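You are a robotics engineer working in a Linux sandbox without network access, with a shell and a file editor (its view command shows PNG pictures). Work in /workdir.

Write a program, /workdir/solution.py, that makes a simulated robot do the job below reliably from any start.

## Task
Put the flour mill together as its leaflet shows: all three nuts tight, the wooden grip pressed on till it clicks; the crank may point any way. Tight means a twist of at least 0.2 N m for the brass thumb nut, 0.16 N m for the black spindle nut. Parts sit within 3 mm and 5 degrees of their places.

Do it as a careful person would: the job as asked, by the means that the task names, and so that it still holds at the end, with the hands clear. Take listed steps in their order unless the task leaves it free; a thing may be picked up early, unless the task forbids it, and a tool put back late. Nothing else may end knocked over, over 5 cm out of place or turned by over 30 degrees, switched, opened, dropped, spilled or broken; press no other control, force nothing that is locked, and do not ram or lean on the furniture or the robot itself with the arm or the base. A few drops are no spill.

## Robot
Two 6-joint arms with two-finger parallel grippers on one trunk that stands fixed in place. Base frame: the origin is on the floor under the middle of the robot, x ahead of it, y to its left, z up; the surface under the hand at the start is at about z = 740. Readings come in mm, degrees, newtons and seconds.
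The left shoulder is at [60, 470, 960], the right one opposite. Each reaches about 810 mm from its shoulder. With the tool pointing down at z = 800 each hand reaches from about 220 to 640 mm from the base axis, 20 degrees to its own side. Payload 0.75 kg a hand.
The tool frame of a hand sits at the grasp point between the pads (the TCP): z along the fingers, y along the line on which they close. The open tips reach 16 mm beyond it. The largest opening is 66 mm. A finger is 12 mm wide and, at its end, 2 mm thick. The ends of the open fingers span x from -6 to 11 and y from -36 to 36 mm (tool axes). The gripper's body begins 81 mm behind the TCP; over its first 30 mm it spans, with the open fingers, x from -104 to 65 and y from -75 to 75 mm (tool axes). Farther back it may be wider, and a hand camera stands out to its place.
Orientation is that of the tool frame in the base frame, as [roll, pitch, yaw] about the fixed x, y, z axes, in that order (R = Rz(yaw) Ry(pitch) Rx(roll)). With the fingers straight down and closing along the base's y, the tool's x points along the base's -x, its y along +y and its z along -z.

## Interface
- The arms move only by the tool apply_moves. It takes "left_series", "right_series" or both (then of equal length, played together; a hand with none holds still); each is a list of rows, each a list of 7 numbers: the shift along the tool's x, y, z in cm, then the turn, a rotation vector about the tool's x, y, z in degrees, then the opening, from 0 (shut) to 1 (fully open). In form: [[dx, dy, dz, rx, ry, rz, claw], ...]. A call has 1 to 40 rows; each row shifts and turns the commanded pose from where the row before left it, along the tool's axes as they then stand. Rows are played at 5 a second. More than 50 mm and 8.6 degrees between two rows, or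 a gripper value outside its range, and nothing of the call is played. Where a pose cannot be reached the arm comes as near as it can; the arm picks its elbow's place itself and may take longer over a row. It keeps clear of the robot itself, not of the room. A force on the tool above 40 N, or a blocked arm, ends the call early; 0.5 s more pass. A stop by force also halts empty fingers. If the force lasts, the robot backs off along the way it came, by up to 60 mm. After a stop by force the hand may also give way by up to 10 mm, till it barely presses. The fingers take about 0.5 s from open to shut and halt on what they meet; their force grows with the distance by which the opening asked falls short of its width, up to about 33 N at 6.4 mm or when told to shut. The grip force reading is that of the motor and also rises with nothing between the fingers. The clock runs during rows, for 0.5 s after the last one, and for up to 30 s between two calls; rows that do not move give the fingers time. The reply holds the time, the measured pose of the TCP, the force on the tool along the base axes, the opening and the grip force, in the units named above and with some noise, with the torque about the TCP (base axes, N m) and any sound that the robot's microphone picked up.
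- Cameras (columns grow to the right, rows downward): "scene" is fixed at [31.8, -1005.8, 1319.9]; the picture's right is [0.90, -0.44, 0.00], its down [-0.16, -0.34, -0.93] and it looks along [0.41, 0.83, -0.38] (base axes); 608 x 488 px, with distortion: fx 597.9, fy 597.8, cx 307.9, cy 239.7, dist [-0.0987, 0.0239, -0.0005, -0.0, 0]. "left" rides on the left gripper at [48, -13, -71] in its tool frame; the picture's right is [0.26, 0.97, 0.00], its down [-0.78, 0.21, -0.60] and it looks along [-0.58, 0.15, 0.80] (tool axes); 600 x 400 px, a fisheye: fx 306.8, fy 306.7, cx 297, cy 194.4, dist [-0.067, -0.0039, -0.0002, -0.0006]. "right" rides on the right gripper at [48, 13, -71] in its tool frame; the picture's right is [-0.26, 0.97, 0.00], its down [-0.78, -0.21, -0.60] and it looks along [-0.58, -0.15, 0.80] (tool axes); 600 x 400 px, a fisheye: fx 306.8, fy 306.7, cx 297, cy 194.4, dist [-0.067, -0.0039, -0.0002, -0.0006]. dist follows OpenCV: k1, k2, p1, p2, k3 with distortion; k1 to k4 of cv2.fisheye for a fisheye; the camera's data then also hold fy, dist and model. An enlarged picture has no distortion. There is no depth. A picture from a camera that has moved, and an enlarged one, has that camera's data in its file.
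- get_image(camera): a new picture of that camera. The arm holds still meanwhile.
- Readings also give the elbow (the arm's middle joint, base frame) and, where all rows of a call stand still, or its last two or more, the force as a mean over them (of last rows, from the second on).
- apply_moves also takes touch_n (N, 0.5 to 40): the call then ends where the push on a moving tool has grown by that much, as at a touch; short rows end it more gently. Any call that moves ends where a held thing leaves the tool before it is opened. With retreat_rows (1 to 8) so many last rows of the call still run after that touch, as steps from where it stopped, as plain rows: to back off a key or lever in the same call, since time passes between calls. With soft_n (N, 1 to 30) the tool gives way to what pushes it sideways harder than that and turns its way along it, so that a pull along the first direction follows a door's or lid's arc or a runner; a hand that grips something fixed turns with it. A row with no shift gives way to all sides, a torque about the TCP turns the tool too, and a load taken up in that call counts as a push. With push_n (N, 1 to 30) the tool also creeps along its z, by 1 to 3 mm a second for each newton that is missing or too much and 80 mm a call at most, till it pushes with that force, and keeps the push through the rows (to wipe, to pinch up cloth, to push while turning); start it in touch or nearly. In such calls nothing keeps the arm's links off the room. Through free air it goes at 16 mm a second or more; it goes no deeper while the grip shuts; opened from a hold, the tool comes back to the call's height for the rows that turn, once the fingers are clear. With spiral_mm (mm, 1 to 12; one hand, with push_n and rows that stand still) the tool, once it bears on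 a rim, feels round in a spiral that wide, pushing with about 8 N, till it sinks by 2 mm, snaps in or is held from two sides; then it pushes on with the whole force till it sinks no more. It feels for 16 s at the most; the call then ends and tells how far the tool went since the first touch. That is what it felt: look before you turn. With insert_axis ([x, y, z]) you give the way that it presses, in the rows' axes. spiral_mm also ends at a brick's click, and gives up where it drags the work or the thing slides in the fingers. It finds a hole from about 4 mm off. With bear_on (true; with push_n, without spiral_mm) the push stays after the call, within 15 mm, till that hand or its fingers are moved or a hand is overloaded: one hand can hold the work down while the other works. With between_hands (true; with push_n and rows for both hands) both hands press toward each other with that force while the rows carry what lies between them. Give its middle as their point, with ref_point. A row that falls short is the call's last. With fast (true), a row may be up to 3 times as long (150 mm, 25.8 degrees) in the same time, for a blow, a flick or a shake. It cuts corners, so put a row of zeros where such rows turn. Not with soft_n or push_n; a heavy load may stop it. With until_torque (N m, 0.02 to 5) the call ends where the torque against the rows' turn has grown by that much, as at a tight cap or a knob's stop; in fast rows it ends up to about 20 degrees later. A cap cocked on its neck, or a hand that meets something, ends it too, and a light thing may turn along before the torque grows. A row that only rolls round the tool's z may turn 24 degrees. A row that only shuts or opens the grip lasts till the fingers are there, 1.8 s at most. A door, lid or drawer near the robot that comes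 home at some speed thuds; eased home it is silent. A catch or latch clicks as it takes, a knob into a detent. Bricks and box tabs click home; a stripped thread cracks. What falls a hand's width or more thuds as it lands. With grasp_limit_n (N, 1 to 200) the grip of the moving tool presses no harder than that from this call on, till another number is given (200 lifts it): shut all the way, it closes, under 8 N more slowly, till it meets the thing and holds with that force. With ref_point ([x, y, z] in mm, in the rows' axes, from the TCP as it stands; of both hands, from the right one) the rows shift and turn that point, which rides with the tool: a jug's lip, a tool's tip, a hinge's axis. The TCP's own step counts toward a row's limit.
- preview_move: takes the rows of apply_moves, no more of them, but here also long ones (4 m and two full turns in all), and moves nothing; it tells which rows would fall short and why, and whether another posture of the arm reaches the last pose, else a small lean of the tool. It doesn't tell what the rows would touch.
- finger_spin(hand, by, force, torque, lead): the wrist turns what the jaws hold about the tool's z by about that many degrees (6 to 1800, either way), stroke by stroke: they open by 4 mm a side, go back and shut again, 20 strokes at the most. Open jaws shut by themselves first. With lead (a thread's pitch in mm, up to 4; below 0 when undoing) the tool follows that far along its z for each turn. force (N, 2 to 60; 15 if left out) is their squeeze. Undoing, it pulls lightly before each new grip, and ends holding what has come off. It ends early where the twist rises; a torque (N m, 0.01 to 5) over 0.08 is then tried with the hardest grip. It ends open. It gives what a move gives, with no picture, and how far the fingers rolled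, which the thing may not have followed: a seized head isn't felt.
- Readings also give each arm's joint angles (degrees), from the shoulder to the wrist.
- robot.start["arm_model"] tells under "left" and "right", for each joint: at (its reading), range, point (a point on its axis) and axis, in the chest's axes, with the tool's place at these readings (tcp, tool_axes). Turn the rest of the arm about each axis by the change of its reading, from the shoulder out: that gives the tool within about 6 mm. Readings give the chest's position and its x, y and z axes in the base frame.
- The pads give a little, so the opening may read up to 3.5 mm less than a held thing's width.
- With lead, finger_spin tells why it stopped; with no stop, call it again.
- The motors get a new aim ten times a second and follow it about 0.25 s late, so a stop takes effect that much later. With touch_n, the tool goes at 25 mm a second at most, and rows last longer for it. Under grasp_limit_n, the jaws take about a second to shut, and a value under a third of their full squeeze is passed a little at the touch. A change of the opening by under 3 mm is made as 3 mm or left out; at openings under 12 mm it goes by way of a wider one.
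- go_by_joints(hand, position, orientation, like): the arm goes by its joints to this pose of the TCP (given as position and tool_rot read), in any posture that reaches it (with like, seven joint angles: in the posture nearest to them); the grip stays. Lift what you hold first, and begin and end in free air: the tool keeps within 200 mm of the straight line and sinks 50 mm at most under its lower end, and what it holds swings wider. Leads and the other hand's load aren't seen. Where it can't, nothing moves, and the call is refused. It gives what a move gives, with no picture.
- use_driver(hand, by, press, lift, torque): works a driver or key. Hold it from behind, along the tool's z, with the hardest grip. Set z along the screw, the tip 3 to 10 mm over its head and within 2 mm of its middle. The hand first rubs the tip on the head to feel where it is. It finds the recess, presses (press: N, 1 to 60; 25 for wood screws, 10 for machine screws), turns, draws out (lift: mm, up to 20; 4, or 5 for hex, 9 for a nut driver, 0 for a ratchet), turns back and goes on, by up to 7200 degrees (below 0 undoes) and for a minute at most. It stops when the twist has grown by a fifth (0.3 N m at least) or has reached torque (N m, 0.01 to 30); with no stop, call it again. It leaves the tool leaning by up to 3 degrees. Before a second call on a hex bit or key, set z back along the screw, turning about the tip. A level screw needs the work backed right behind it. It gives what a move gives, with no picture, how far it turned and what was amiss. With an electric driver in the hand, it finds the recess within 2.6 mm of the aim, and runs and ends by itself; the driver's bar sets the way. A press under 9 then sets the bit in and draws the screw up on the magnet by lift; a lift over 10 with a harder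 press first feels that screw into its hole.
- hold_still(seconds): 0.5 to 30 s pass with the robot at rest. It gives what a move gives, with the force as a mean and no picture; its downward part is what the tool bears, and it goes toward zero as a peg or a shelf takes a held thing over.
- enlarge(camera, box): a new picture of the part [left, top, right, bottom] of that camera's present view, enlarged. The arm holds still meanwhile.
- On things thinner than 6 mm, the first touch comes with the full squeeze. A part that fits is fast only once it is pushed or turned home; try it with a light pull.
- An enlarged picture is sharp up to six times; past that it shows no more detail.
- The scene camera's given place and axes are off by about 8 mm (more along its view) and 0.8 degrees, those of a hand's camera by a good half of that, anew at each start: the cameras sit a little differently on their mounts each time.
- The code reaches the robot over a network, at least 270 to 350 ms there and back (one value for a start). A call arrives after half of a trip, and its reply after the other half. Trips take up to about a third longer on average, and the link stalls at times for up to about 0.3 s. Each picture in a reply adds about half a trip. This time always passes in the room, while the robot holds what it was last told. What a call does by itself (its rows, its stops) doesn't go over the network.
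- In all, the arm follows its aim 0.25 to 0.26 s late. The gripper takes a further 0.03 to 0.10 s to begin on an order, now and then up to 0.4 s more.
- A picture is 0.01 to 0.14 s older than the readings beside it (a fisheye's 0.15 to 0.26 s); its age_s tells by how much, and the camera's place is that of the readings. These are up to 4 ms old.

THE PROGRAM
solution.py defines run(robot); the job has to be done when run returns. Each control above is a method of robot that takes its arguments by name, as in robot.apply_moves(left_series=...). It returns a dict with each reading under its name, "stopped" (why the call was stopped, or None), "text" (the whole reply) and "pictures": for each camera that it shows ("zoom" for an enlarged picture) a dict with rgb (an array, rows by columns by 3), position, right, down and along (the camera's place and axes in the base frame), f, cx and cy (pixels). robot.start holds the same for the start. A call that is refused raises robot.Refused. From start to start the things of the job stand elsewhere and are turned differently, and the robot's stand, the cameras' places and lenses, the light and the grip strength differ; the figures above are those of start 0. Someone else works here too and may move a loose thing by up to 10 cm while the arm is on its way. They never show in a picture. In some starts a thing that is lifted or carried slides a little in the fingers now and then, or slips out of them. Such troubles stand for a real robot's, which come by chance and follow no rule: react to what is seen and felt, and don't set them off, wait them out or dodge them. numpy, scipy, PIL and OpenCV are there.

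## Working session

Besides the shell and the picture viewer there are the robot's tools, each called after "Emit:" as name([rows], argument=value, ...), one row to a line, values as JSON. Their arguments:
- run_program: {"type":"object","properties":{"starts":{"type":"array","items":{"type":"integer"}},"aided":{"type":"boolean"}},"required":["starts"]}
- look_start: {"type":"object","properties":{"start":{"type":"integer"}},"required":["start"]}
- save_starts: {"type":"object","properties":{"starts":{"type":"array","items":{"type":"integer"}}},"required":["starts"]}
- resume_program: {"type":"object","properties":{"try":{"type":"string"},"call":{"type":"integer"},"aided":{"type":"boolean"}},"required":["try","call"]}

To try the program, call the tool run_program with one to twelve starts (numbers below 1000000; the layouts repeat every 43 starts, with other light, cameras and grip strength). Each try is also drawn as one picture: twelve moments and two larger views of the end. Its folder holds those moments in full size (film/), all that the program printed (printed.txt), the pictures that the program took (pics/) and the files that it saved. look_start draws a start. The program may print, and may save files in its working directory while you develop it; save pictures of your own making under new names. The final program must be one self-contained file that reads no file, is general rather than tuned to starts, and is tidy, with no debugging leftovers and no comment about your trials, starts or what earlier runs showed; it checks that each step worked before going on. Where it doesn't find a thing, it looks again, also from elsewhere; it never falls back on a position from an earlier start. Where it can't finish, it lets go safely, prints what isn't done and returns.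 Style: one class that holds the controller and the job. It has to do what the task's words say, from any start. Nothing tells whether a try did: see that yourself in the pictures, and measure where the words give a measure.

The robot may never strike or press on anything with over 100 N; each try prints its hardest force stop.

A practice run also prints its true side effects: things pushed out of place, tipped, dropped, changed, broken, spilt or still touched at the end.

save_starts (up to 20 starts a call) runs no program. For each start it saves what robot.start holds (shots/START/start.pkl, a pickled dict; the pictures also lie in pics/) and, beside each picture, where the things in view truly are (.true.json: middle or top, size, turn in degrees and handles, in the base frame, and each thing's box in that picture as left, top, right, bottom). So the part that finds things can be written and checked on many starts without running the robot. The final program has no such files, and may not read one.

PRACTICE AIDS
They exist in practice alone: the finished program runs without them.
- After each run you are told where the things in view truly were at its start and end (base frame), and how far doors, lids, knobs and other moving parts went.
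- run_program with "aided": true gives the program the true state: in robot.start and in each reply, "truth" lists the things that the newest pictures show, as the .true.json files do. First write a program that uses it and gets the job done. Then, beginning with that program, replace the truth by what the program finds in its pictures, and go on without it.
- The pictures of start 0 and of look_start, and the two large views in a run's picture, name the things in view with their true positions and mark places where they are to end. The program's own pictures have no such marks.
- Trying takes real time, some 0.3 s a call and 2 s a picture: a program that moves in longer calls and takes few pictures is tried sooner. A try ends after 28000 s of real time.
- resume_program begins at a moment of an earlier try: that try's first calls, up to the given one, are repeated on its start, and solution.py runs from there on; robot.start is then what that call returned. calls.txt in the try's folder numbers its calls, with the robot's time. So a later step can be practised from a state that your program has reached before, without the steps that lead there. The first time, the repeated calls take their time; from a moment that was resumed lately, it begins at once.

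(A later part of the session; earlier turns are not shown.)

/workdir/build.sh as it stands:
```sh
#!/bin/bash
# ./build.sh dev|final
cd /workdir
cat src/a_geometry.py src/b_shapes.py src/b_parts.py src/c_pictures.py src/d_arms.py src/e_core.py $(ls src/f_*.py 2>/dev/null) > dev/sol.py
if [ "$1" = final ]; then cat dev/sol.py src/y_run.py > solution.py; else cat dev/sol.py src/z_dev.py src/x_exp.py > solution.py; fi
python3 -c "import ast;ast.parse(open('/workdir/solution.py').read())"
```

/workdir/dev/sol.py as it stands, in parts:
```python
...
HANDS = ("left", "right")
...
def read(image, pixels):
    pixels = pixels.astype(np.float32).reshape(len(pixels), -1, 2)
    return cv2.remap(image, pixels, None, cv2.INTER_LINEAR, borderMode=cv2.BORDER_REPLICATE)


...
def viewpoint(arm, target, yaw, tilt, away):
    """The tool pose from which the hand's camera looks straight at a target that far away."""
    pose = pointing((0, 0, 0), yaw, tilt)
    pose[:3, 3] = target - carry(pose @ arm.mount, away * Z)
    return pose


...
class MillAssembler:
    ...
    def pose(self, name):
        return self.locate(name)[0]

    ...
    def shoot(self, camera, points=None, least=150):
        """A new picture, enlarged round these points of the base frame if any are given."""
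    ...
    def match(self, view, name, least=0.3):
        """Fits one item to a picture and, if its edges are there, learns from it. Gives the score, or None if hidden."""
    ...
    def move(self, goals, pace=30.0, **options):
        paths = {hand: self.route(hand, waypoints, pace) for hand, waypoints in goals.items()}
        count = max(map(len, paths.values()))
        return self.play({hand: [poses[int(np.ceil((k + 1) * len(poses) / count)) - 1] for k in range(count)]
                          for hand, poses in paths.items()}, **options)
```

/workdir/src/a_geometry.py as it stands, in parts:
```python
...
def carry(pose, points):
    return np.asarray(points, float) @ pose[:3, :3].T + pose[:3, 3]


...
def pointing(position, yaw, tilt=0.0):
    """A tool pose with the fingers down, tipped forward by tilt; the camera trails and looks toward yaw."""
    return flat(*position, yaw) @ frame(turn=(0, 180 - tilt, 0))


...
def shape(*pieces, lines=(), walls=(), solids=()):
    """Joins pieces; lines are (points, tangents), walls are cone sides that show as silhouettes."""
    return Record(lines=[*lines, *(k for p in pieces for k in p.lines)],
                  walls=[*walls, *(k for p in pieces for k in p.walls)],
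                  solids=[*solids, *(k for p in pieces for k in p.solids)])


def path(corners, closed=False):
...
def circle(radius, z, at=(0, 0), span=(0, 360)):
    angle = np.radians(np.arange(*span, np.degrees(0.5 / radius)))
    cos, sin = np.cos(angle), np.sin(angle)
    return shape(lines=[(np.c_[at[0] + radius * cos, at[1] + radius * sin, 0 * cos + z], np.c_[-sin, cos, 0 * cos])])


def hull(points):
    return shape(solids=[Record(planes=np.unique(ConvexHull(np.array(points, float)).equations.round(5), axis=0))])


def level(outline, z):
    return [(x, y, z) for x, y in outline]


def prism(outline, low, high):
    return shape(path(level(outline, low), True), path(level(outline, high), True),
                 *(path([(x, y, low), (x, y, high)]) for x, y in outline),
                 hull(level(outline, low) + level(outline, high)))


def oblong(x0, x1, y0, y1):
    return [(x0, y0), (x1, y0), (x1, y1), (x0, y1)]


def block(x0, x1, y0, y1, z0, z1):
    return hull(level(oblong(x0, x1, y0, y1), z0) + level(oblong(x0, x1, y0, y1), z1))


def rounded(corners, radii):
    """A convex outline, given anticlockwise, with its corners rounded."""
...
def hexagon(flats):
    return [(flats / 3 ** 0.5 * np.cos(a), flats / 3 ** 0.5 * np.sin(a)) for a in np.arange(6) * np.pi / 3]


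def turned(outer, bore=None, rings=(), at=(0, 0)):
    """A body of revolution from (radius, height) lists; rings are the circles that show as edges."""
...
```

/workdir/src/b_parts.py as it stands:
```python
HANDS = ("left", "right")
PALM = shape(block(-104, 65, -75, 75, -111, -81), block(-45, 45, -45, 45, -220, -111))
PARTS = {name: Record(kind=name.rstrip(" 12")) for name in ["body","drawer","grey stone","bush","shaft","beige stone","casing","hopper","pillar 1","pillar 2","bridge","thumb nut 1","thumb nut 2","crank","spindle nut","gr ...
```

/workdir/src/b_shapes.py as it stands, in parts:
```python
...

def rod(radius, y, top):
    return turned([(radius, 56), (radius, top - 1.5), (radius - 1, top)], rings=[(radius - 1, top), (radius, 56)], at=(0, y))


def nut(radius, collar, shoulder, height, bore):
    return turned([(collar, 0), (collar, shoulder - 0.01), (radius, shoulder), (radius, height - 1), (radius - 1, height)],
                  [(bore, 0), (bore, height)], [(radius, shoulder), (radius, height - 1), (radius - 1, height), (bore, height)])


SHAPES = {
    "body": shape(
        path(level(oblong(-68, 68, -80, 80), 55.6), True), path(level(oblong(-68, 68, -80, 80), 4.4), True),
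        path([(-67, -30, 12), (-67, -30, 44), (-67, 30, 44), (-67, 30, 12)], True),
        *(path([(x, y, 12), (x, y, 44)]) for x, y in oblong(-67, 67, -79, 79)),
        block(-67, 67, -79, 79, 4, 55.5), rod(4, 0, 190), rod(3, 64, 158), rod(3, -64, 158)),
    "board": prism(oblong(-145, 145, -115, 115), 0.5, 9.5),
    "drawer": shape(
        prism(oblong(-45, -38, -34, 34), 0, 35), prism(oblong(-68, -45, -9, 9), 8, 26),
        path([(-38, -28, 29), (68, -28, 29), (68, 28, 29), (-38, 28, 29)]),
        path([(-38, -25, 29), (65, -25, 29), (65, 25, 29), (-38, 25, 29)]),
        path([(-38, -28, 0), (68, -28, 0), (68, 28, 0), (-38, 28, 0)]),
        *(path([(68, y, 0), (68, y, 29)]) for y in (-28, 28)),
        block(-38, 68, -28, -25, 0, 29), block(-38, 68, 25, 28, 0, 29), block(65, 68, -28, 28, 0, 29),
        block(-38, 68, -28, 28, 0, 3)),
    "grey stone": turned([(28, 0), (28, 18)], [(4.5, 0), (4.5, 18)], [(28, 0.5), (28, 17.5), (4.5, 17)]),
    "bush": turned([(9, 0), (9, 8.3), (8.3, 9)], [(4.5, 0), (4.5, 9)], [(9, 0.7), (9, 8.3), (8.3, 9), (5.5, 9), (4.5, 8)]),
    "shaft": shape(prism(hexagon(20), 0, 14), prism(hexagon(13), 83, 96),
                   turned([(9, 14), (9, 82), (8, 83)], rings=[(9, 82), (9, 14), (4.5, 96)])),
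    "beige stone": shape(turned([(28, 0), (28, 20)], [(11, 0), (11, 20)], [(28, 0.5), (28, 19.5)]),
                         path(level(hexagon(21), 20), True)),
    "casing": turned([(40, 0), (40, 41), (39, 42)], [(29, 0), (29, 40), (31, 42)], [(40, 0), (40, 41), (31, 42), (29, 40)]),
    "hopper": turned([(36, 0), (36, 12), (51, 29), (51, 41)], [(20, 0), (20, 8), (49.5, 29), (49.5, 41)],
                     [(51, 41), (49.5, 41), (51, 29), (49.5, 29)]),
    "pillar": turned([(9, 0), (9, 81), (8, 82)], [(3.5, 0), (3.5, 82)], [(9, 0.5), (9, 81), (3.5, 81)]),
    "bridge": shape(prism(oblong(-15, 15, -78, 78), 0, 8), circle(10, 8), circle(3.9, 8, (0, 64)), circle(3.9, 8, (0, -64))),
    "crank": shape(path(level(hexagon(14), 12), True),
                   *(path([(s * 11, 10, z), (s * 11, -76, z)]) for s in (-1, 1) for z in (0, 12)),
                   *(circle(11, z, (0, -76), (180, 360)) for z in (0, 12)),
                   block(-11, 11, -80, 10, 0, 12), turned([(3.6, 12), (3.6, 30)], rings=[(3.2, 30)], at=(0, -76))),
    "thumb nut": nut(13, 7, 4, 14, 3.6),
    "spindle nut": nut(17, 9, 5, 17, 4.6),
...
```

```bash
cd /workdir && cat src/e_core.py src/z_dev.py src/x_exp.py
```

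```text
class Setback(Exception):
    """A step did not work out."""


class MillAssembler:
    """Keeps a Kalman filter over arms, cameras and parts, and puts the mill together by it."""

    def __init__(self, robot):
        self.robot, self.reply = robot, robot.start
        self.items, self.covariance = {}, np.zeros((0, 0))
        self.arms = {hand: make_arm(robot.start, hand) for hand in HANDS}
        self.enter("scene camera", None, camera_pose(robot.start["pictures"]["scene"]), [8] * 3 + [0.7] * 3)
        for hand, arm in self.arms.items():
            self.enter(hand, None, None, FLAWS)
            self.enter(hand + " camera", hand, arm.mount, [4.5] * 3 + [0.4] * 3)
            self.enter(hand + " fingers", hand, np.eye(4), [0.2] * 3 + [0.1] * 3)
        self.note(robot.start)

    # ------------------------------------------------------------ what is where

    def enter(self, name, parent, pose, spread):
        """Starts afresh what is known of an item: its pose on its parent and the deviations of that."""
        if name in self.items:
            slots = self.items[name].slots
        else:
            slots = len(self.covariance) + np.arange(len(spread))
            self.covariance = np.pad(self.covariance, (0, len(spread)))
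        self.items[name] = Record(parent=parent, pose=pose, slots=slots, lost=False)
        self.covariance[slots] = self.covariance[:, slots] = 0
        self.loosen(name, spread)

    def loosen(self, name, spread):
        slots = self.items[name].slots
        self.covariance[slots, slots] += np.square(spread)

    def locate(self, name):
        """An item's pose in the base frame, and the twist that each unknown of the filter gives it."""
        item, twist = self.items[name], np.zeros((6, len(self.covariance)))
        if name in HANDS:
            arm = self.arms[name]
            pose = nudge(arm.read, arm.effects @ arm.flaws)
            twist[:, item.slots] = lever(np.eye(3), pose[:3, 3]) @ arm.effects
            return pose, twist
        parent, twist = self.locate(item.parent) if item.parent else (np.eye(4), twist)
        pose = parent @ item.pose
        twist[:, item.slots] += lever(parent[:3, :3], pose[:3, 3])
        return pose, twist

    def pose(self, name):
        return self.locate(name)[0]

    def parts(self):
        return [name for name in PARTS if name in self.items and not self.items[name].lost]

    def model(self, name):
        if name in PARTS:
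            return SHAPES[PARTS[name].kind]
        return fingers(round(self.arms[self.items[name].parent].width, 1))

    # ------------------------------------------------------------ seeing

    def shoot(self, camera, points=None, least=150):
        """A new picture, enlarged round these points of the base frame if any are given."""
        if points is None:
            picture = self.robot.get_image(camera=camera)["pictures"][camera]
        else:
            whole = make_view(self.robot.start["pictures"][camera], camera)
            size = np.array(whole.rgb.shape[1::-1])
            pixels = project(whole, carry(inv(self.pose(camera + " camera")), points)).clip(0, size)
            half = np.clip((np.ptp(pixels, axis=0).max() + 30) / 2, least / 2, size[1] / 2)
            middle = ((pixels.min(0) + pixels.max(0)) / 2).clip(half, size - half)
            box = [int(edge) for edge in (*(middle - half), *(middle + half))]
            picture = self.robot.enlarge(camera=camera, box=box)["pictures"]["zoom"]
        if camera in HANDS:
            self.track(camera, camera_pose(picture) @ inv(self.arms[camera].mount))
        return make_view(picture, camera + " camera")

    def screens(self, view, but):
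        """All that may hide something in a view, as (shape, pose in the camera's frame, margin)."""
        into = inv(self.pose(view.camera))
        things = [(self.model(name), into @ self.pose(name), -0.3) for name in self.parts() if name != but]
        for hand in HANDS:
            if but != hand + " fingers":
                things.append((self.model(hand + " fingers"), into @ self.pose(hand), 1.0))
            if view.camera != hand + " camera":
                things.append((PALM, into @ self.pose(hand), 0.0))
        return things

    def match(self, view, name, least=0.3):
        """Fits one item to a picture and, if its edges are there, learns from it. Gives the score, or None if hidden."""
        (camera, camera_twist), (pose, twist) = self.locate(view.camera), self.locate(name)
        effects = inv(lever(camera[:3, :3], pose[:3, 3])) @ (twist - camera_twist)
        shared = self.covariance @ effects.T
        fit = align(view, self.model(name), inv(camera) @ pose, self.screens(view, name), effects @ shared)
        if fit and fit.score >= least:
            gain = shared @ inv(fit.basis).T
            self.covariance -= gain @ (np.eye(6) - fit.covariance) @ gain.T
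            change = gain @ fit.unknowns
            for key, item in self.items.items():
                if key in HANDS:
                    self.arms[key].flaws += change[item.slots]
                else:
                    item.pose = nudge(item.pose, change[item.slots])
        return fit and fit.score

    # ------------------------------------------------------------ moving

    def track(self, hand, read):
        arm, drift = self.arms[hand], self.items[hand].slots[DRIFT]
        moved = gap(read, arm.read)
        kept = np.exp(-norm(moved[:3]) / 150 - norm(moved[3:]) / 40 - 0.005)
        arm.flaws[DRIFT] *= kept
        self.covariance[drift] *= kept
        self.covariance[:, drift] *= kept
        self.covariance[drift, drift] += (1 - kept ** 2) * FLAWS[DRIFT] ** 2
        arm.read, arm.joints = read, inverse(arm, read, arm.joints, 0 * FLAWS)
        arm.effects = forward(arm, arm.joints)[1]

    def note(self, reply):
        self.reply = reply
        for hand, arm in self.arms.items():
            arm.joints, arm.width = np.array(reply[hand + "_joint angles"])[MOTORS], reply[hand + "_width"]
            self.track(hand, reading(reply, hand))

    def play(self, paths, rest=1, contact=False, **options):
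        """Leads each hand through its poses, a row each, with the play of the joints taken up beforehand.

        In contact, what an arm falls short by is kept as its strain; the next move in free air lets that go.
        """
        series, plans = {}, {}
        for hand, poses in paths.items():
            arm = self.arms[hand]
            joints, slack, rows = arm.joints, arm.slack, []
            aim = joints + slack + arm.strain
            for number, pose in enumerate(poses, 1):
                ahead = inverse(arm, pose, joints, arm.flaws)
                joints, slack = ahead, np.clip(slack + 5 * (ahead - joints), -PLAY, PLAY)
                former, aim = aim, joints + slack + arm.strain * (1 if contact else 1 - number / len(poses))
                rows.append(gap(inv(forward(arm, former + SAG)[0]) @ forward(arm, aim + SAG)[0], np.eye(4)))
            series[hand], plans[hand] = np.array(rows), (arm.joints, aim, slack)
        pieces = np.ceil(np.max([np.maximum(norm(rows[:, :3], axis=1) / 48, norm(rows[:, 3:], axis=1) / 8.4)
                                 for rows in series.values()], 0)).astype(int).clip(1)
        series = {hand: np.vstack([np.repeat(rows / pieces[:, None], pieces, 0), np.zeros((rest, 6))]) / [10, 10, 10, 1, 1, 1]
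                  for hand, rows in series.items()}
        for first in range(0, pieces.sum() + rest, 40):
            self.note(self.robot.apply_moves(**options, **{
                hand + "_series": [[*row, self.arms[hand].opening / 66] for row in rows[first:first + 40].tolist()]
                for hand, rows in series.items()}))
            upset = self.reply["stopped"] or "out of reach" in self.reply["text"]
            if upset:
                break
        for hand, (before, aim, slack) in plans.items():
            arm = self.arms[hand]
            lag = 0 * aim if upset else aim - arm.joints
            sliding = (abs(slack) == PLAY) & (abs(arm.joints - before) > 0.3) & (not upset)
            arm.slack = np.where(sliding, slack, lag.clip(-PLAY, PLAY))
            arm.strain = (lag - arm.slack) * contact
        return not upset

    def route(self, hand, waypoints, pace=30.0):
        """Poses a row apart through the waypoints, easing in and out; the wrist rolls the way that it can."""
        arm, corners = self.arms[hand], [self.pose(hand), *waypoints]
        yaws = [outward(arm, pose) + wrap(facing(pose) - outward(arm, pose)) for pose in corners]
        tips = [flat(0, 0, 0, -yaw)[:3, :3] @ pose[:3, :3] for pose, yaw in zip(corners, yaws)]
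        table = np.c_[[pose[:3, 3] for pose in corners], yaws,
                      Rotation.from_matrix(np.array(tips) @ tips[0].T).as_rotvec(degrees=True)]
        steps = np.diff(table, axis=0)
        marks = np.cumsum([0, *np.maximum(norm(steps[:, :3], axis=1) / pace, norm(steps[:, 3:], axis=1) / 6.5) + 1e-6])
        share = np.linspace(0, 1, int(1.25 * marks[-1]) + 3)[1:]
        poses = []
        for mark in marks[-1] * (share - 0.5 * np.sin(2 * np.pi * share) / (2 * np.pi) * min(1, 5 / (marks[-1] + 3))):
            row = [np.interp(mark, marks, column) for column in table.T]
            pose = flat(*row[:4]) @ frame(turn=row[4:])
            pose[:3, :3] = pose[:3, :3] @ tips[0]
            inward = (arm.shoulder - carry(pose, -WRIST * Z)) * [1, 1, 0]
            pose[:3, 3] += inward / norm(inward) * max(overreach(arm, pose) - 4, 0)
            poses.append(pose)
        return poses

    def move(self, goals, pace=30.0, **options):
        paths = {hand: self.route(hand, waypoints, pace) for hand, waypoints in goals.items()}
        count = max(map(len, paths.values()))
        return self.play({hand: [poses[int(np.ceil((k + 1) * len(poses) / count)) - 1] for k in range(count)]
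                          for hand, poses in paths.items()}, **options)



# ================================================================ DEV ONLY
import pickle, time, os, traceback
np.set_printoptions(precision=2, suppress=True, linewidth=220)
LOG = open("log.txt", "w")
def say(*a):
    print(*a, file=LOG); LOG.flush()


class Tap:
    def __init__(s, robot):
        s.robot, s.start, s.Refused, s.calls = robot, robot.start, robot.Refused, []
        s.keep("start", {}, robot.start)
    def keep(s, name, kw, r):
        d = {k: v for k, v in r.items() if k != "pictures"}
        d["pictures"] = {c: {k: v for k, v in p.items() if k != "rgb"} for c, p in r.get("pictures", {}).items()}
        s.calls.append((name, kw, d))
    def __getattr__(s, name):
        def call(**kw):
            r = getattr(s.robot, name)(**kw); s.keep(name, kw, r)
            notes = [l for l in r["text"].split("\n") if l and not l.startswith(("left_", "right_", "t:", "chest", "truth"))]
            if name not in ("get_image", "enlarge") and (notes or r["stopped"]): say("   #%d" % (len(s.calls) - 1), name, r["stopped"], " | ".join(notes)[:400])
            return r
        return call


class Dev(MillAssembler):
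    def __init__(s, robot):
        s.views, s.fits, s.number = [], [], 0
        super().__init__(robot)
    def shoot(s, camera, *a, **k):
        v = super().shoot(camera, *a, **k); s.number += 1; v.number = s.number
        v.canvas = v.rgb.astype("u1").copy(); v.call = len(s.robot.calls) - 1
        s.views.append(v); s.flush(3)
        return v
    def flush(s, keep):
        while len(s.views) > keep:
            v = s.views.pop(0); cv2.imwrite("v%03d.jpg" % v.number, v.canvas[..., ::-1], [cv2.IMWRITE_JPEG_QUALITY, 88])
    def match(s, view, name, *a, **k):
        before = inv(s.pose(view.camera)) @ s.pose(name); t = time.process_time()
        global align
        real, got = align, []
        def spy(*args):
            got.append((args, real(*args))); return got[0][1]
        align = spy
        try: score = super().match(view, name, *a, **k)
        finally: align = real
        args, fit = got[0]
        if fit:
            after = inv(s.pose(view.camera)) @ s.pose(name); took = not np.allclose(after, before); R = s.pose(view.camera)[:3, :3]; g = gap(fit.pose, before)
            say("   v%03d %-5s %-13s %s %.2f n%4d u%.1f" % (view.number, view.camera[:5], name, "ok " if took else "REJ", fit.score, fit.count, norm(fit.unknowns)), np.r_[R @ g[:3], R @ g[3:]].round(1), "%.1fs" % (time.process_time() - t))
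            P, T = visible(view, args[1], fit.pose, args[3], 5)
            for u, v in project(view, carry(fit.pose, P)).round().astype(int): view.canvas[v:v + 2, u] = (0, 255, 0) if took else (255, 0, 255)
            s.fits.append(dict(view=view.number, camera=view.camera, name=name, before=before, pose=fit.pose, cov=args[4], score=fit.score, took=took,
                               world={n: inv(s.pose(view.camera)) @ s.pose(n) for n in [*s.parts(), *HANDS]}, widths={h: a.width for h, a in s.arms.items()}, cam=s.pose(view.camera)))
        else: say("   v%03d %-5s %-13s hidden" % (view.number, view.camera[:5], name))
        return score
    def close(s):
        s.flush(0); pickle.dump((s.robot.calls, s.fits), open("tap.pkl", "wb"))
        for h, a in s.arms.items(): say(h, "flaws", a.flaws, "mount", gap(s.items[h + " camera"].pose, a.mount))
        say("cpu", time.process_time())


def traced(name):
    inner = getattr(MillAssembler, name)
    def outer(s, *a, **k):
        say("> %s #%d t%.0f" % (name, len(s.robot.calls) - 1, s.reply["t"]), *[x for x in a if isinstance(x, (str, int, float))])
        try: return inner(s, *a, **k)
        except Setback as e:
            say("! Setback in", name, e); raise
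    setattr(Dev, name, outer)
for _n in ("survey", "fetch_mill", "drag", "pick", "place", "find", "tighten", "press", "verify", "assemble", "release", "inspect"):
    if hasattr(MillAssembler, _n): traced(_n)


def run(robot):
    job = Dev(Tap(robot))
    try: experiment(job)
    except Exception: say(traceback.format_exc()); print(traceback.format_exc()[-600:])
    finally: job.close()
NAMES={'red mill body':'body','flour drawer':'drawer','grey millstone':'grey stone','brass bush':'bush','drive shaft':'shaft','beige millstone':'beige stone','wooden stone casing':'casing','copper hopper':'hopper','black pillar':'pillar','red bridge bar':'bridge','mill crank':'crank','brass thumb nut':'thumb nut','black spindle nut':'spindle nut','wooden crank grip':'grip'}
def experiment(s):
    for t in s.robot.start["truth"]:
        if t["name"] in NAMES:
            n = NAMES[t["name"]]; T = flat(*t["centre"][:2], t["foot_top_z"][0], t["yaw"] + 90)
            if n in ("pillar", "thumb nut"): n += " 2" if n + " 1" in s.items else " 1"
            s.enter(n, None, T @ flat(2, 38, 0) if n == "crank" else T, [.4, .4, .1, .02, .02, .5])
    s.move({h: [pointing((330, g * 300, 1010), -g * 10, -12)] for h, g in zip(HANDS, (1, -1))})
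    for h, names, sure in (("left", ["shaft", "hopper", "grey stone", "beige stone", "bush", "casing", "body"], ["casing", "beige stone", "bush", "body"]),
                    ("right", ["drawer", "crank", "grip", "thumb nut 1", "spindle nut", "pillar 1", "bridge"], ["pillar 1", "pillar 2", "bridge", "spindle nut", "body"])):
        arm = s.arms[h]
        v = s.shoot(h, carry(s.pose(h), [(0, -50, 16), (0, 50, 16), (0, 0, -20)])); s.match(v, h + " fingers")
        v = s.shoot(h, np.array([s.pose(n)[:3, 3] for n in names]), 300)
        for n in sure: s.match(v, n, 0.6)
        for tilt, away, turn in ((-15, 260, 0), (36, 330, 0), (30, 330, -45 if h == "left" else 45)):
            for n in names:
                P = carry(s.pose(n), skeleton(s.model(n))); c = (P.min(0) + P.max(0)) / 2
                goal = viewpoint(arm, c, outward(arm, s.pose(n)) + turn, tilt, away + 80 * (n == "body"))
                goal[2, 3] = max(goal[2, 3], 880 if n != "body" else 960)
                s.move({h: [flat(0, 0, 15) @ goal]}, rest=3)
                v = s.shoot(h, P, 330)
                for m in sure: s.match(v, m, 0.6)
                v = s.shoot(h, P, 100); s.match(v, n, 2)
        s.move({h: [pointing((300, 400 if h == "left" else -400, 1010), 0, 0)]})
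```

```bash
cd /workdir && cat dev/replay.py dev/dims.py dev/fake.py dev/part.py dev/mont.py; cat /tmp/t1.py; ls runs
```

```text
import sys,pickle,os,glob,json,numpy as np,cv2
sys.path.insert(0,'/workdir/dev')
np.set_printoptions(precision=2, suppress=True, linewidth=220)
NAMES={'red mill body':'body','flour drawer':'drawer','grey millstone':'grey stone','brass bush':'bush','drive shaft':'shaft','beige millstone':'beige stone','wooden stone casing':'casing','copper hopper':'hopper','black pillar':'pillar','red bridge bar':'bridge','mill crank':'crank','brass thumb nut':'thumb nut','black spindle nut':'spindle nut','wooden crank grip':'grip'}
def rgb(f): return cv2.imread(f)[...,::-1].copy()
class Run:
    """calls, fits and pictures (1-based view numbers) of a dev run"""
    class Refused(Exception): pass
    def __init__(s,run):
        s.dir=d=f'/workdir/runs/{run}'; s.calls,s.fits=pickle.load(open(d+'/tap.pkl','rb'))
        files=sorted(glob.glob(d+'/pics/*.png'),key=lambda f:int(os.path.basename(f).split('_')[0]))
        s.start=s.calls[0][2]; s.shots=[None]; files=[f for f in files if not os.path.basename(f).startswith('000_')]
        for c,p in s.start['pictures'].items(): p['rgb']=rgb(f'{d}/pics/000_{c}.png')
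        for k,(name,kw,r) in enumerate(s.calls[1:],1):
            for c,p in r['pictures'].items(): p['file']=files[len(s.shots)-1]; p['camera']=kw['camera']; p['call']=k; s.shots.append(p)
        s.k=0
    def picture(s,n): return dict(s.shots[n],rgb=rgb(s.shots[n]['file']))
    def __getattr__(s,name):
        def call(**kw):
            s.k+=1; n,_,r=s.calls[s.k]; assert n==name,(s.k,n,name)
            return dict(r,pictures={c:dict(p,rgb=rgb(p['file'])) for c,p in r['pictures'].items()})
        return call
def truth(start):
    import sol
    out=[]
    for t in json.load(open(f'/workdir/shots/{start%43}/pics/000_scene.true.json'))['things']:
        if t['name'] in NAMES:
            n=NAMES[t['name']]; T=sol.flat(*t['centre'][:2],t['foot_top_z'][0],t['yaw']+90)
            out.append((n,T@sol.flat(2,38,0) if n=='crank' else T))
    return out
def sheet(ims,out,cols=3):
    h=max(i.shape[0] for i in ims); w=max(i.shape[1] for i in ims)
    W=np.zeros((h*((len(ims)+cols-1)//cols),w*cols,3),'u1')
    for k,i in enumerate(ims): W[k//cols*h:k//cols*h+i.shape[0],k%cols*w:k%cols*w+i.shape[1]]=i
    cv2.imwrite(out,W[...,::-1])
import sys; sys.path.insert(0,'/workdir/dev')
from part import *
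def crank(w0,w1,e0,e1,r0,r1,t,af,pr,pa,pb):
    edge=rounded([(-w1,-e1),(w1,-e1),(w0,e0),(-w0,e0)],[r1,r1,r0,r0])
    return shape(path(level(edge,t),True),path(level(edge,0.2),True),hull(level(edge[::3],0)+level(edge[::3],t)),path(level(hexagon(af),t),True),
                 turned([(pa,t),(pb,29),(pb-.8,30)],rings=[(pb-.8,30)],at=(0,-pr)))
def drawer(px0,px1,pw,ph,bw,bh,bx,wall,kw,kz0,kz1,z0):
    return shape(prism(oblong(px0,px1,-pw,pw),.3,ph),
        path([(px1,-bw,bh),(bx,-bw,bh),(bx,bw,bh),(px1,bw,bh)]),path([(px1,wall-bw,bh),(bx-wall,wall-bw,bh),(bx-wall,bw-wall,bh),(px1,bw-wall,bh)]),
        path([(px1,-bw,z0),(bx,-bw,z0),(bx,bw,z0),(px1,bw,z0)]),*(path([(bx,y,z0),(bx,y,bh)]) for y in(-bw,bw)),
        block(px1,bx,-bw,wall-bw,0,bh),block(px1,bx,bw-wall,bw,0,bh),block(bx-wall,bx,-bw,bw,0,bh),block(px1,bx,-bw,bw,0,3),
        *(path([(-65,y,z),(px0-2,y,z)]) for y in(-kw,kw) for z in (kz0,kz1)),block(-68,px0,-kw,kw,kz0,kz1))
M={'crank':(crank,dict(w0=14.5,w1=10,e0=12,e1=85,r0=7,r1=8,t=12,af=14,pr=76,pa=4,pb=3.5)),
'drawer':(drawer,dict(px0=-45,px1=-38,pw=34,ph=35,bw=28,bh=29,bx=68,wall=3,kw=6.5,kz0=10,kz1=26,z0=.3)),
'shaft':(lambda a,h,s,r,b,bore:shape(prism(hexagon(a),0,h),prism(hexagon(b),s,96),turned([(r,h),(r,s-.8),(r-.8,s)],rings=[(r,s-.8),(bore,96)])),dict(a=20,h=14,s=84,r=9,b=13,bore=4.5)),
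'hopper':(lambda ri,z1,z2,rh,zh,rf,zf:turned([(rf,0),(rf,zf),(51,z1),(51,41)],[(rh,0),(rh,zh),(ri,z2),(ri,41)],[(51,41),(ri,41),(51,z1),(ri,z2),(rh,zh),(rf,0)]),dict(ri=49.3,z1=29,z2=29,rh=13,zh=5,rf=36,zf=4)),
'casing':(lambda a,b,c,d:turned([(40,0),(40,d)],[(a,0),(a,c),(b,42)],[(40,0.2),(40,d),(b,42),(a,c)]),dict(a=29,b=31,c=40,d=41.7)),
'grey stone':(lambda r,a,b,h,hz:turned([(r,0),(r,18)],[(h,0),(h,18)],[(r,a),(r,b),(h,hz)]),dict(r=28,a=.5,b=17.5,h=4.5,hz=17)),
'beige stone':(lambda r,a,b,af:shape(turned([(r,0),(r,20)],[(11,0),(11,20)],[(r,a),(r,b)]),path(level(hexagon(af),20),True)),dict(r=28,a=.5,b=19.5,af=21)),
'bush':(lambda r,c,a,b,d:turned([(r,0),(r,9-c),(r-c,9)],[(a,0),(a,9)],[(r,c),(r,9-c),(r-c,9),(b,9),(a,d)]),dict(r=9,c=.7,a=4.5,b=5.5,d=8)),
'thumb nut 1':(lambda r,s,t,c,b:turned([(7,0),(7,s-.01),(r,s),(r,14-c),(t,14)],[(b,0),(b,14)],[(r,s),(r,14-c),(t,14),(b,14)]),dict(r=13,s=4,t=12,c=1,b=3.6)),
'spindle nut':(lambda r,s,t,c,b:turned([(9,0),(9,s-.01),(r,s),(r,17-c),(t,17)],[(b,0),(b,17)],[(r,s),(r,17-c),(t,17),(b,17)]),dict(r=17,s=5,t=16,c=1,b=4.6)),
'pillar 1':(lambda r,c,b,d:turned([(r,0),(r,82-c)],[(b,0),(b,82)],[(r,c),(r,82-c),(b,d)]),dict(r=9,c=.7,b=3.5,d=81)),
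'bridge':(lambda w,l,t,c,h,y:shape(prism(oblong(-w,w,-l,l),0,t),circle(c,t),circle(h,t,(0,y)),circle(h,t,(0,-y))),dict(w=15,l=78,t=8,c=10,h=3.9,y=64)),
'grip':(lambda a,s,r,t,u:turned([(a,0),(a,s-3),(r,s),(r,t),(u,38),(3,40)],rings=[(a,0.2),(r,s),(r,t)]),dict(a=10,s=23,r=13,t=35,u=9)),
'body':(lambda x,y,t,b,tw,t0,t1,sp,sr,ry,top,rt:shape(path(level(oblong(-x,x,-y,y),t),True),path(level(oblong(-x,x,-y,y),b),True),path([(-67,-tw,t0),(-67,-tw,t1),(-67,tw,t1),(-67,tw,t0)],True),block(-67,67,-79,79,4,55),rod(sp,0,top),rod(sr,ry,rt),rod(sr,-ry,rt)),
   dict(x=68,y=80,t=55.6,b=4.4,tw=30,t0=12,t1=44,sp=4,sr=3,ry=64,top=190,rt=158))}
R=Run('014_start0')
for name in sys.argv[1:] or M:
    make,p=M[name]; F=[f for f in R.fits if f['name']==name and sum(g['view']==f['view'] for g in R.fits)==1]
    V=[make_view(R.picture(f['view']),f['camera']) for f in F]; O=[[(fingers(66),f['world'][f['camera'].split()[0]],1)]+[(SHAPES[n.rstrip(' 12')],T,0) for n,T in f['world'].items() if n in('casing','thumb nut 1') and n!=name] for f in F]
    def cost(p,sig):
        m=make(**p); c=0
        for v,T,o in zip(V,poses,O):
            P,G=visible(v,m,T,o,3); px,n,_=normals(v,T,P,G); k=v.f[0]/norm(T[:3,3]); s=max(sig*k,1.2)
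            off,cl=nearest_edges(v,px,n,max(3,2.5*s)); c+=(cl**2*np.exp(-.5*(off/s)**2)).mean()
        return c/len(V)
    for step,sig in((.8,.7),(.4,.4),(.2,.25),(.1,.2),(.1,.2)):
        poses=[align(v,make(**p),f['before'],o,f['cov']+np.diag([.3]*3+[0]*3)**2).pose for v,f,o in zip(V,F,O)]; best=cost(p,sig)
        for k in p:
            for d in(step,-step):
                for _ in range(4):
                    q=dict(p); q[k]+=d
                    try: c=cost(q,sig)
                    except Exception: break
                    if c>best+3e-4: best,p=c,q
                    else: break
    print(name,'%.2f'%best,{k:round(v,1) for k,v in p.items()},[(f['cam']@T)[:3,3].round(1).tolist() for f,T in zip(F,poses)][0],flush=True)
"""smoke test with a blind ideal robot"""
import sys,pickle,os,runpy,numpy as np
sys.path.insert(0,'/workdir/dev')
import sol
class Fake:
    class Refused(Exception): pass
    def __init__(s):
        s.start=pickle.load(open('/workdir/shots/1/start.pkl','rb')); s.arms={h:sol.make_arm(s.start,h) for h in sol.HANDS}; s.cmd={h:a.read for h,a in s.arms.items()}; s.w={h:66 for h in s.arms}
    def apply_moves(s,**k):
        for h in s.arms:
            rows=k.get(h+'_series',[]); assert len(rows)<=40
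            for r in rows:
                assert np.linalg.norm(r[:3])<=5 and np.linalg.norm(r[3:6])<=8.6,r
                s.cmd[h]=s.cmd[h]@sol.frame(np.array(r[:3])*10,r[3:6]); a=s.arms[h]; a.joints=sol.inverse(a,s.cmd[h],a.joints,0*sol.FLAWS); s.w[h]=r[6]*66
        r=dict(s.start,text='',stopped=None)
        for h in s.arms:
            r[h+'_position']=s.cmd[h][:3,3]; r[h+'_tool_rot']=sol.Rotation.from_matrix(s.cmd[h][:3,:3]).as_euler('xyz',degrees=True); r[h+'_joint angles']=np.insert(s.arms[h].joints,2,0); r[h+'_width']=s.w[h]
            print(h,r[h+'_position'].round(1),r[h+'_joint angles'].round(1),len(k.get(h+'_series',[])))
        return r
    def get_image(s,camera,box=None):
        p=dict(s.start['pictures'][camera])
        if camera!='scene':
            T=s.cmd[camera]@s.arms[camera].mount; p.update(position=T[:3,3],right=T[:3,0],down=T[:3,1],along=T[:3,2])
        print(camera,box)
        return dict(pictures={'zoom' if box else camera:p},text='',stopped=None)
    enlarge=get_image
os.makedirs('/tmp/fake',exist_ok=True); os.chdir('/tmp/fake')
runpy.run_path('/workdir/solution.py')['run'](Fake()); print(open('log.txt').read()[-3000:])
import sys; sys.path.insert(0,'/workdir/dev')
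from replay import *; from sol import *
def crop(v,model,pose,others,size=int(os.environ.get("S",490)),draw=True):
    px=project(v,carry(pose,skeleton(model))); c=(px.min(0)+px.max(0))/2; k=size/(np.ptp(px,axis=0).max()*1.15)
    M=np.array([[-k,0,size/2+k*c[0]],[0,-k,size/2+k*c[1]]])
    im=cv2.warpAffine((255*(v.rgb/255)**.8).astype('u1'),M,(size,size),flags=cv2.INTER_CUBIC)
    if draw:
        P,T=visible(v,model,pose,others,7/k)
        for u,w in (project(v,carry(pose,P))@M[:,:2].T+M[:,2]).round().astype(int):
            if 0<u<size-1 and 0<w<size-1: im[w,u]=im[w+1,u]=(0,255,0)
    return im
if __name__=='__main__':
    R=Run('014_start0'); ims=[]
    for name in sys.argv[1:]:
        model=SHAPES[name.rstrip(' 12')]
        for f in [f for f in R.fits if f['name']==name and not f['took'] and f['view']%2==0 and f['view']>2 or f['name']==name and 0]:
            pass
        F=[f for f in R.fits if f['name']==name and sum(g['view']==f['view'] for g in R.fits)==1]
        for f in F:
            v=make_view(R.picture(f['view']),f['camera']); others=[(fingers(66),f['world'][f['camera'].split()[0]],1)]
            fit=align(v,model,f['before'],others,f['cov']); W=f['cam']@fit.pose
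            ims.append(crop(v,model,fit.pose,others)); print(name,f['view'],round(fit.score,2),W[:3,3].round(1),round(heading(W),1),round(lean(W),1))
    sheet(ims,"/tmp/a.png",int(os.environ.get("C",3)))
import sys
from PIL import Image, ImageDraw
def mont(files, out, cols=2, scale=1.0):
    ims=[Image.open(f).convert('RGB') for f in files]
    w=int(max(i.width for i in ims)*scale); h=int(max(i.height for i in ims)*scale)
    W=Image.new('RGB',(w*cols,h*((len(ims)+cols-1)//cols)))
    for k,(i,f) in enumerate(zip(ims,files)):
        i=i.resize((int(i.width*scale),int(i.height*scale)),Image.LANCZOS)
        ImageDraw.Draw(i).text((3,3),f.split('/')[-1],fill=(0,255,0))
        W.paste(i,((k%cols)*w,(k//cols)*h))
    W.save(out)
if __name__=='__main__':
    mont(sys.argv[4:], sys.argv[1], int(sys.argv[2]), float(sys.argv[3]))
import sys; sys.path.insert(0,'/workdir/dev')
from replay import *; from sol import *; import time
PER={'body':360,'drawer':360,'crank':360,'bridge':180,'shaft':60,'beige stone':60}
for st in map(int,sys.argv[1:]):
    R=Run(f'013_start{st}'); s=MillAssembler(R); Tr=truth(st); t0=time.time()
    def V(n):
        p=R.picture(n); h=p['camera']; s.track(h,camera_pose(p)@inv(s.arms[h].mount)); return make_view(p,h+' camera')
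    for n,h in((1,'left'),(2,'left'),(4,'right'),(5,'right')): s.match(V(n),h+' fingers')
    out=[]
    for n,kinds in((8,['body']),(10,['body']),(3,['grey stone','bush','shaft','beige stone','casing','hopper']),(6,['drawer','pillar','bridge','crank','thumb nut','spindle nut','grip'])):
        v=V(n); cam=s.pose(v.camera)
        for k in kinds:
            C=sweep(v,SHAPES[k],PER.get(k,0),cam,740 if k=='body' else 751,lambda p:p[:,0]<780); res=[]
            for P in C:
                A=inv(lever(cam[:3,:3],P[:3,3]))@lever(np.eye(3),P[:3,3]); ray=(inv(cam)@P)[:3,3]; ray=np.r_[ray/norm(ray),0,0,0]
                big=k=='body'
                cov=A@np.diag(np.array([4 if big else 1.5]*3+[2.5 if big else 1,2.5 if big else 1,3 if PER.get(k) else 0])**2)@A.T+np.outer(ray,ray)*100
                f=align(v,SHAPES[k],inv(cam)@P,s.screens(v,k),cov)
                if f:
                    W=cam@f.pose; near=min(Tr,key=lambda t:norm(t[1][:2,3]-W[:2,3])); d=norm(near[1][:2,3]-W[:2,3])
                    good=near[0]==k and d<30 and abs(wrap(heading(W)-heading(near[1]),PER.get(k) or 1))<12
                    res.append((f.score,good,near[0] if d<30 else '-',W,f.count))
            res.sort(key=lambda r:-r[0]); g=[r for r in res if r[1]]; b=[r for r in res if not r[1]]
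            out.append(f"{k[:6]} {g[0][0] if g else 0:.2f}/{b[0][0] if b else 0:.2f}{b[0][2][:4] if b else ''}")
            if k=='body' and g:
                W=g[0][3]; s.enter('body',None,flat(*W[:2,3],740,heading(W)),[15,15,.3,.05,.05,4]) if n==8 else 0
                out.append('m%.2f'%s.match(v,'body'))
    print(st,' '.join(out),'%.0fs'%(time.time()-t0))
002_start0
004_start0
005_start12
005_start7
006_start0
006_start11
006_start5
007_start11
008_start11
009_start11
010_start3
011_start1
011_start2
012_start1
012_start2
013_start0
013_start13
013_start16
013_start18
013_start3
013_start6
013_start9
014_start0
```

View /workdir/start0/pics/000_scene.png

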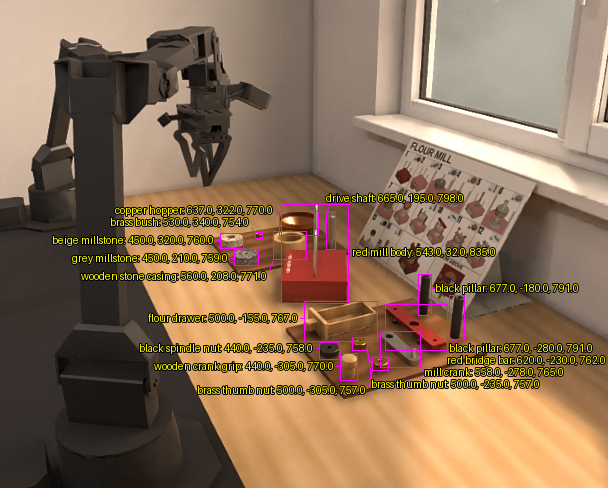

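```bash
cd /workdir && python3 - <<'E'
import re
s=open('src/b_shapes.py').read()
head=s[:s.index('def rod(')]
s=head+'''def rod(radius, y, top):
    return turned([(radius, 56), (radius, top - 1.5), (radius - 1, top)], rings=[(radius - 1, top), (radius, 56)], at=(0, y))


def nut(radius, collar, shoulder, height, bore):
    return turned([(collar, 0), (collar, shoulder - 0.01), (radius, shoulder), (radius, height - 1), (radius - 0.7, height)],
                  [(bore, 0), (bore, height)], [(radius, shoulder), (radius - 0.4, height - 0.2), (bore, height)])


def plate(corners, low, high):
    return shape(path(level(corners, low), True), path(level(corners, high), True),
                 hull(level(corners[::3], low) + level(corners[::3], high)))


SHAPES = {
    "body": shape(
        path(level(oblong(-68, 68, -80, 80), 55.6), True), path(level(oblong(-68, 68, -80, 80), 4.4), True),
        path([(-67, -29.2, 12.5), (-67, -29.2, 43), (-67, 29.2, 43), (-67, 29.2, 12.5)], True),
        *(path([(x, y, 12), (x, y, 44)]) for x, y in oblong(-67, 67, -79, 79)),
        block(-67, 67, -79, 79, 4, 55.5), rod(4, 0, 190), rod(3, 64, 158), rod(3, -64, 158)),
    "drawer": shape(
        prism(oblong(-45.3, -38, -34, 34), 0.3, 34.8), block(-68, -45, -7.5, 7.5, 11, 26),
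        path(level(oblong(-38, 68, -27.8, 27.8), 28.1)), path(level(oblong(-38, 64.4, -24.2, 24.2), 28.1)),
        path(level(oblong(-38, 68, -27.8, 27.8), 0.3)), *(path([(68, y, 0), (68, y, 28)]) for y in (-27.8, 27.8)),
        block(-38, 68, -27.8, -24.2, 0, 28), block(-38, 68, 24.2, 27.8, 0, 28), block(64.4, 68, -27.8, 27.8, 0, 28),
        block(-38, 68, -27.8, 27.8, 0, 3)),
    "grey stone": turned([(28, 0), (28, 18)], [(4.5, 0), (4.5, 18)], [(28, 0.9), (28, 17.5), (4.5, 16.8)]),
    "bush": turned([(9, 0), (9, 8.3), (8.3, 9)], [(4.5, 0), (4.5, 9)], [(9, 0.7), (9, 8.3), (8.3, 9), (5.5, 9), (4.5, 8)]),
    "shaft": shape(prism(hexagon(20.2), 0, 14), prism(hexagon(13.3), 84, 96),
                   turned([(9, 14), (9, 83.2), (8.2, 84)], rings=[(9, 83.2), (4.4, 96)])),
    "beige stone": shape(turned([(28, 0), (28, 20)], [(11, 0), (11, 20)], [(28, 0.6), (28, 19)]),
                         path(level(hexagon(21.2), 20), True)),
    "casing": turned([(40, 0), (40, 42)], [(29.2, 0), (29.2, 40), (31.4, 42)], [(40, 0.2), (40, 42), (31.4, 42), (29.2, 40)]),
    "hopper": turned([(32, 0), (32, 5), (51, 28), (51, 41)], [(13.4, 0), (13.4, 5), (49.3, 29), (49.3, 41)],
                     [(51, 41), (49.3, 41), (51, 28), (49.3, 29), (13.4, 5)]),
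    "pillar": turned([(9, 0), (9, 81.5), (8.5, 82)], [(3.5, 0), (3.5, 82)], [(9, 0.5), (9, 81.5), (3.5, 81)]),
    "bridge": shape(prism(oblong(-15, 15, -78, 78), 0, 8), circle(9.6, 8), circle(3.6, 8, (0, 64)), circle(3.6, 8, (0, -64))),
    "crank": shape(plate(rounded([(-10.4, -86.4), (10.4, -86.4), (14.5, 13.9), (-14.5, 13.9)], [9.8, 9.8, 7.5, 7.5]), 0.2, 12),
                   path(level(hexagon(14.2), 12), True), turned([(3.9, 12), (3.9, 30)], rings=[(3.2, 30)], at=(0, -76))),
    "thumb nut": nut(13, 7, 4.5, 14, 3.6),
    "spindle nut": nut(16.7, 9, 4.8, 17, 4.5),
    "grip": turned([(10, 0), (10, 20), (13, 23), (13, 35.5), (9, 38), (3, 40)], rings=[(10, 0.2), (13, 23), (13, 35.5)]),
}


'''
open('src/b_shapes.py','w').write(s)
E
cat > src/x_exp.py <<'E'
def experiment(s):
    s.move({h: [pointing((330, g * 300, 1010), -g * 10, -12)] for h, g in zip(HANDS, (1, -1))})
    for h in HANDS:
        v = s.shoot(h, carry(s.pose(h), [(0, -50, 16), (0, 50, 16), (0, 0, -20)])); s.match(v, h + " fingers")
    L, R = s.arms["left"], s.arms["right"]
    R.opening = 30
    at = np.array([300, -130, 900.])
    s.move({"left": [viewpoint(L, at + [0, 0, 50], -68, 50, 380)], "right": [pointing(at, 22, 0)]})
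    for yaw in (22, 67, 112, 157, -23, -68):
        s.move({"right": [pointing(at, yaw, 0)]})
        v = s.shoot("left", carry(s.pose("right"), [(0, 0, 16), (0, 0, -130), (-90, 0, -100), (90, 0, -100)]), 150)
        s.match(v, "right fingers", 2)
    s.move({"right": [pointing(at + [0, 0, 50], 112, 80)]})
    v = s.shoot("left", carry(s.pose("right"), [(0, 0, 16), (0, 0, -130), (-90, 0, -100), (90, 0, -100)]), 150)
    s.match(v, "right fingers", 2)
    s.shoot("scene")
E
./build.sh dev && python3 dev/fake.py | tail -30
```

```text
left [224, 123, 374, 273]
left [147.7 119.6 969.3] [ 81.  -18.7   0.  142.  -50.   11.9  58.6] 0
right [ 298.3 -132.4  907.8] [ 54.7  15.7   0.   98.9   0.2  64.8 -57.2] 11
left [214, 133, 364, 283]
left [147.7 119.6 969.3] [ 81.  -18.7   0.  142.  -50.   11.9  58.6] 0
right [ 301.1 -127.2  892.3] [  54.9   18.6    0.    97.8   -0.    64.2 -102.2] 11
left [208, 123, 358, 273]
left [147.7 119.6 969.3] [ 81.  -18.7   0.  142.  -50.   11.9  58.6] 0
right [ 298.6 -131.   908.9] [54.9 15.7  0.  98.7  0.  64.8 78. ] 37
left [200, 134, 350, 284]
left [147.7 119.6 969.3] [ 81.  -18.7   0.  142.  -50.   11.9  58.6] 0
right [ 299.8 -130.2  889.6] [ 54.7  18.6   0.   98.4   0.3  64.1 122.7] 11
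left [219, 120, 369, 270]
left [147.7 119.6 969.3] [ 81.  -18.7   0.  142.  -50.   11.9  58.6] 0
right [ 300.6 -132.2  949.1] [  26.3   20.9    0.   120.1 -273.5   79.3  219.8] 40
left [210, 137, 360, 287]
scene None
   v001 left  left fingers  ok  0.90 n 161 u2.4 [ 2.8  0.2 -1.5 -0.8  0.3 -0.2] 0.1s
   v002 right right fingers ok  0.95 n 161 u1.9 [-5.  -2.2 -3.4 -0.  -0.4 -0.2] 0.1s
   v003 left  right fingers REJ 0.65 n  12 u2.3 [-10.1 -10.   -3.3  -5.6   8.    2.7] 0.0s
   v004 left  right fingers REJ 0.45 n  19 u4.3 [ -9.2 -35.5  71.2   0.3 -10.2 -12. ] 0.0s
   v005 left  right fingers REJ 0.42 n  29 u2.9 [ 57.3  48.4 -21.1   5.5  -1.3   7. ] 0.0s
   v006 left  right fingers REJ 0.16 n  30 u2.6 [ 52.3  39.4 -25.3   4.7  -1.4   7.2] 0.0s
   v007 left  right fingers REJ 0.36 n  30 u2.6 [ -4.7 -19.2  50.4  -1.1  -6.4  -1. ] 0.0s
   v008 left  right fingers REJ 0.45 n  30 u1.7 [ 27.2  26.1 -15.5   4.6  -3.4   2.6] 0.0s
   v009 left  right fingers REJ 0.52 n  21 u3.0 [50.3 24.4 22.5  4.8 -2.1  3.5] 0.0s
left flaws [0. 0. 0. 0. 0. 0. 0. 0. 0. 0. 0. 0. 0. 0. 0. 0. 0. 0. 0.] mount [ 3.01 -1.9  -0.71 -0.76 -0.12 -0.38]
right flaws [0. 0. 0. 0. 0. 0. 0. 0. 0. 0. 0. 0. 0. 0. 0. 0. 0. 0. 0.] mount [-4.94  0.97 -4.74 -0.07  0.4  -0.22]
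cpu 1.232272758
```

Emit:
run_program(starts=[1], aided=true)

```text
start 1: the program ran to its end; ended at 43 s after 19 calls; force stops 0; side effects: none; picture: runs/015_start1/film.png
truly, at the start (base frame, mm): red mill body middle [535.0, 21.0, 835.0], turned -125.0 degrees; flour drawer middle [500.0, -155.0, 767.0], turned -90.0 degrees; grey millstone middle [443.0, 204.0, 759.0], turned -87.0 degrees; brass bush middle [516.0, 338.0, 754.0], turned -87.0 degrees; drive shaft middle [658.0, 201.0, 798.0], turned -87.0 degrees; beige millstone middle [437.0, 314.0, 760.0], turned -87.0 degrees; wooden stone casing middle [553.0, 208.0, 771.0], turned -87.0 degrees; copper hopper middle [624.0, 326.0, 770.0], turned -87.0 degrees; black pillar middle [677.0, -180.0, 791.0], turned -90.0 degrees; black pillar middle [677.0, -280.0, 791.0], turned -90.0 degrees; red bridge bar middle [620.0, -230.0, 762.0], turned -90.0 degrees; mill crank middle [558.0, -278.0, 765.0], turned -90.0 degrees; brass thumb nut middle [500.0, -235.0, 757.0], turned -90.0 degrees; brass thumb nut middle [500.0, -305.0, 757.0], turned -90.0 degrees; black spindle nut middle [440.0, -235.0, 758.0], turned -90.0 degrees; wooden crank grip middle [440.0, -305.0, 770.0], turned -90.0 degrees
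truly, at the end (base frame, mm): red mill body middle [535.0, 21.0, 835.0], turned -125.0 degrees; flour drawer middle [500.0, -155.0, 767.0], turned -90.0 degrees; grey millstone middle [443.0, 204.0, 759.0], turned -87.0 degrees; brass bush middle [516.0, 338.0, 754.0], turned -87.0 degrees; drive shaft middle [658.0, 201.0, 798.0], turned -87.0 degrees; beige millstone middle [437.0, 314.0, 760.0], turned -87.0 degrees; wooden stone casing middle [553.0, 208.0, 771.0], turned -87.0 degrees; copper hopper middle [624.0, 326.0, 770.0], turned -87.0 degrees; black pillar middle [677.0, -180.0, 791.0], turned -90.0 degrees; black pillar middle [677.0, -280.0, 791.0], turned -90.0 degrees; red bridge bar middle [620.0, -230.0, 762.0], turned -90.0 degrees; mill crank middle [558.0, -278.0, 765.0], turned -90.0 degrees; brass thumb nut middle [500.0, -235.0, 757.0], turned -90.0 degrees; brass thumb nut middle [500.0, -305.0, 757.0], turned -90.0 degrees; black spindle nut middle [440.0, -235.0, 758.0], turned -90.0 degrees; wooden crank grip middle [440.0, -305.0, 770.0], turned -90.0 degrees
```

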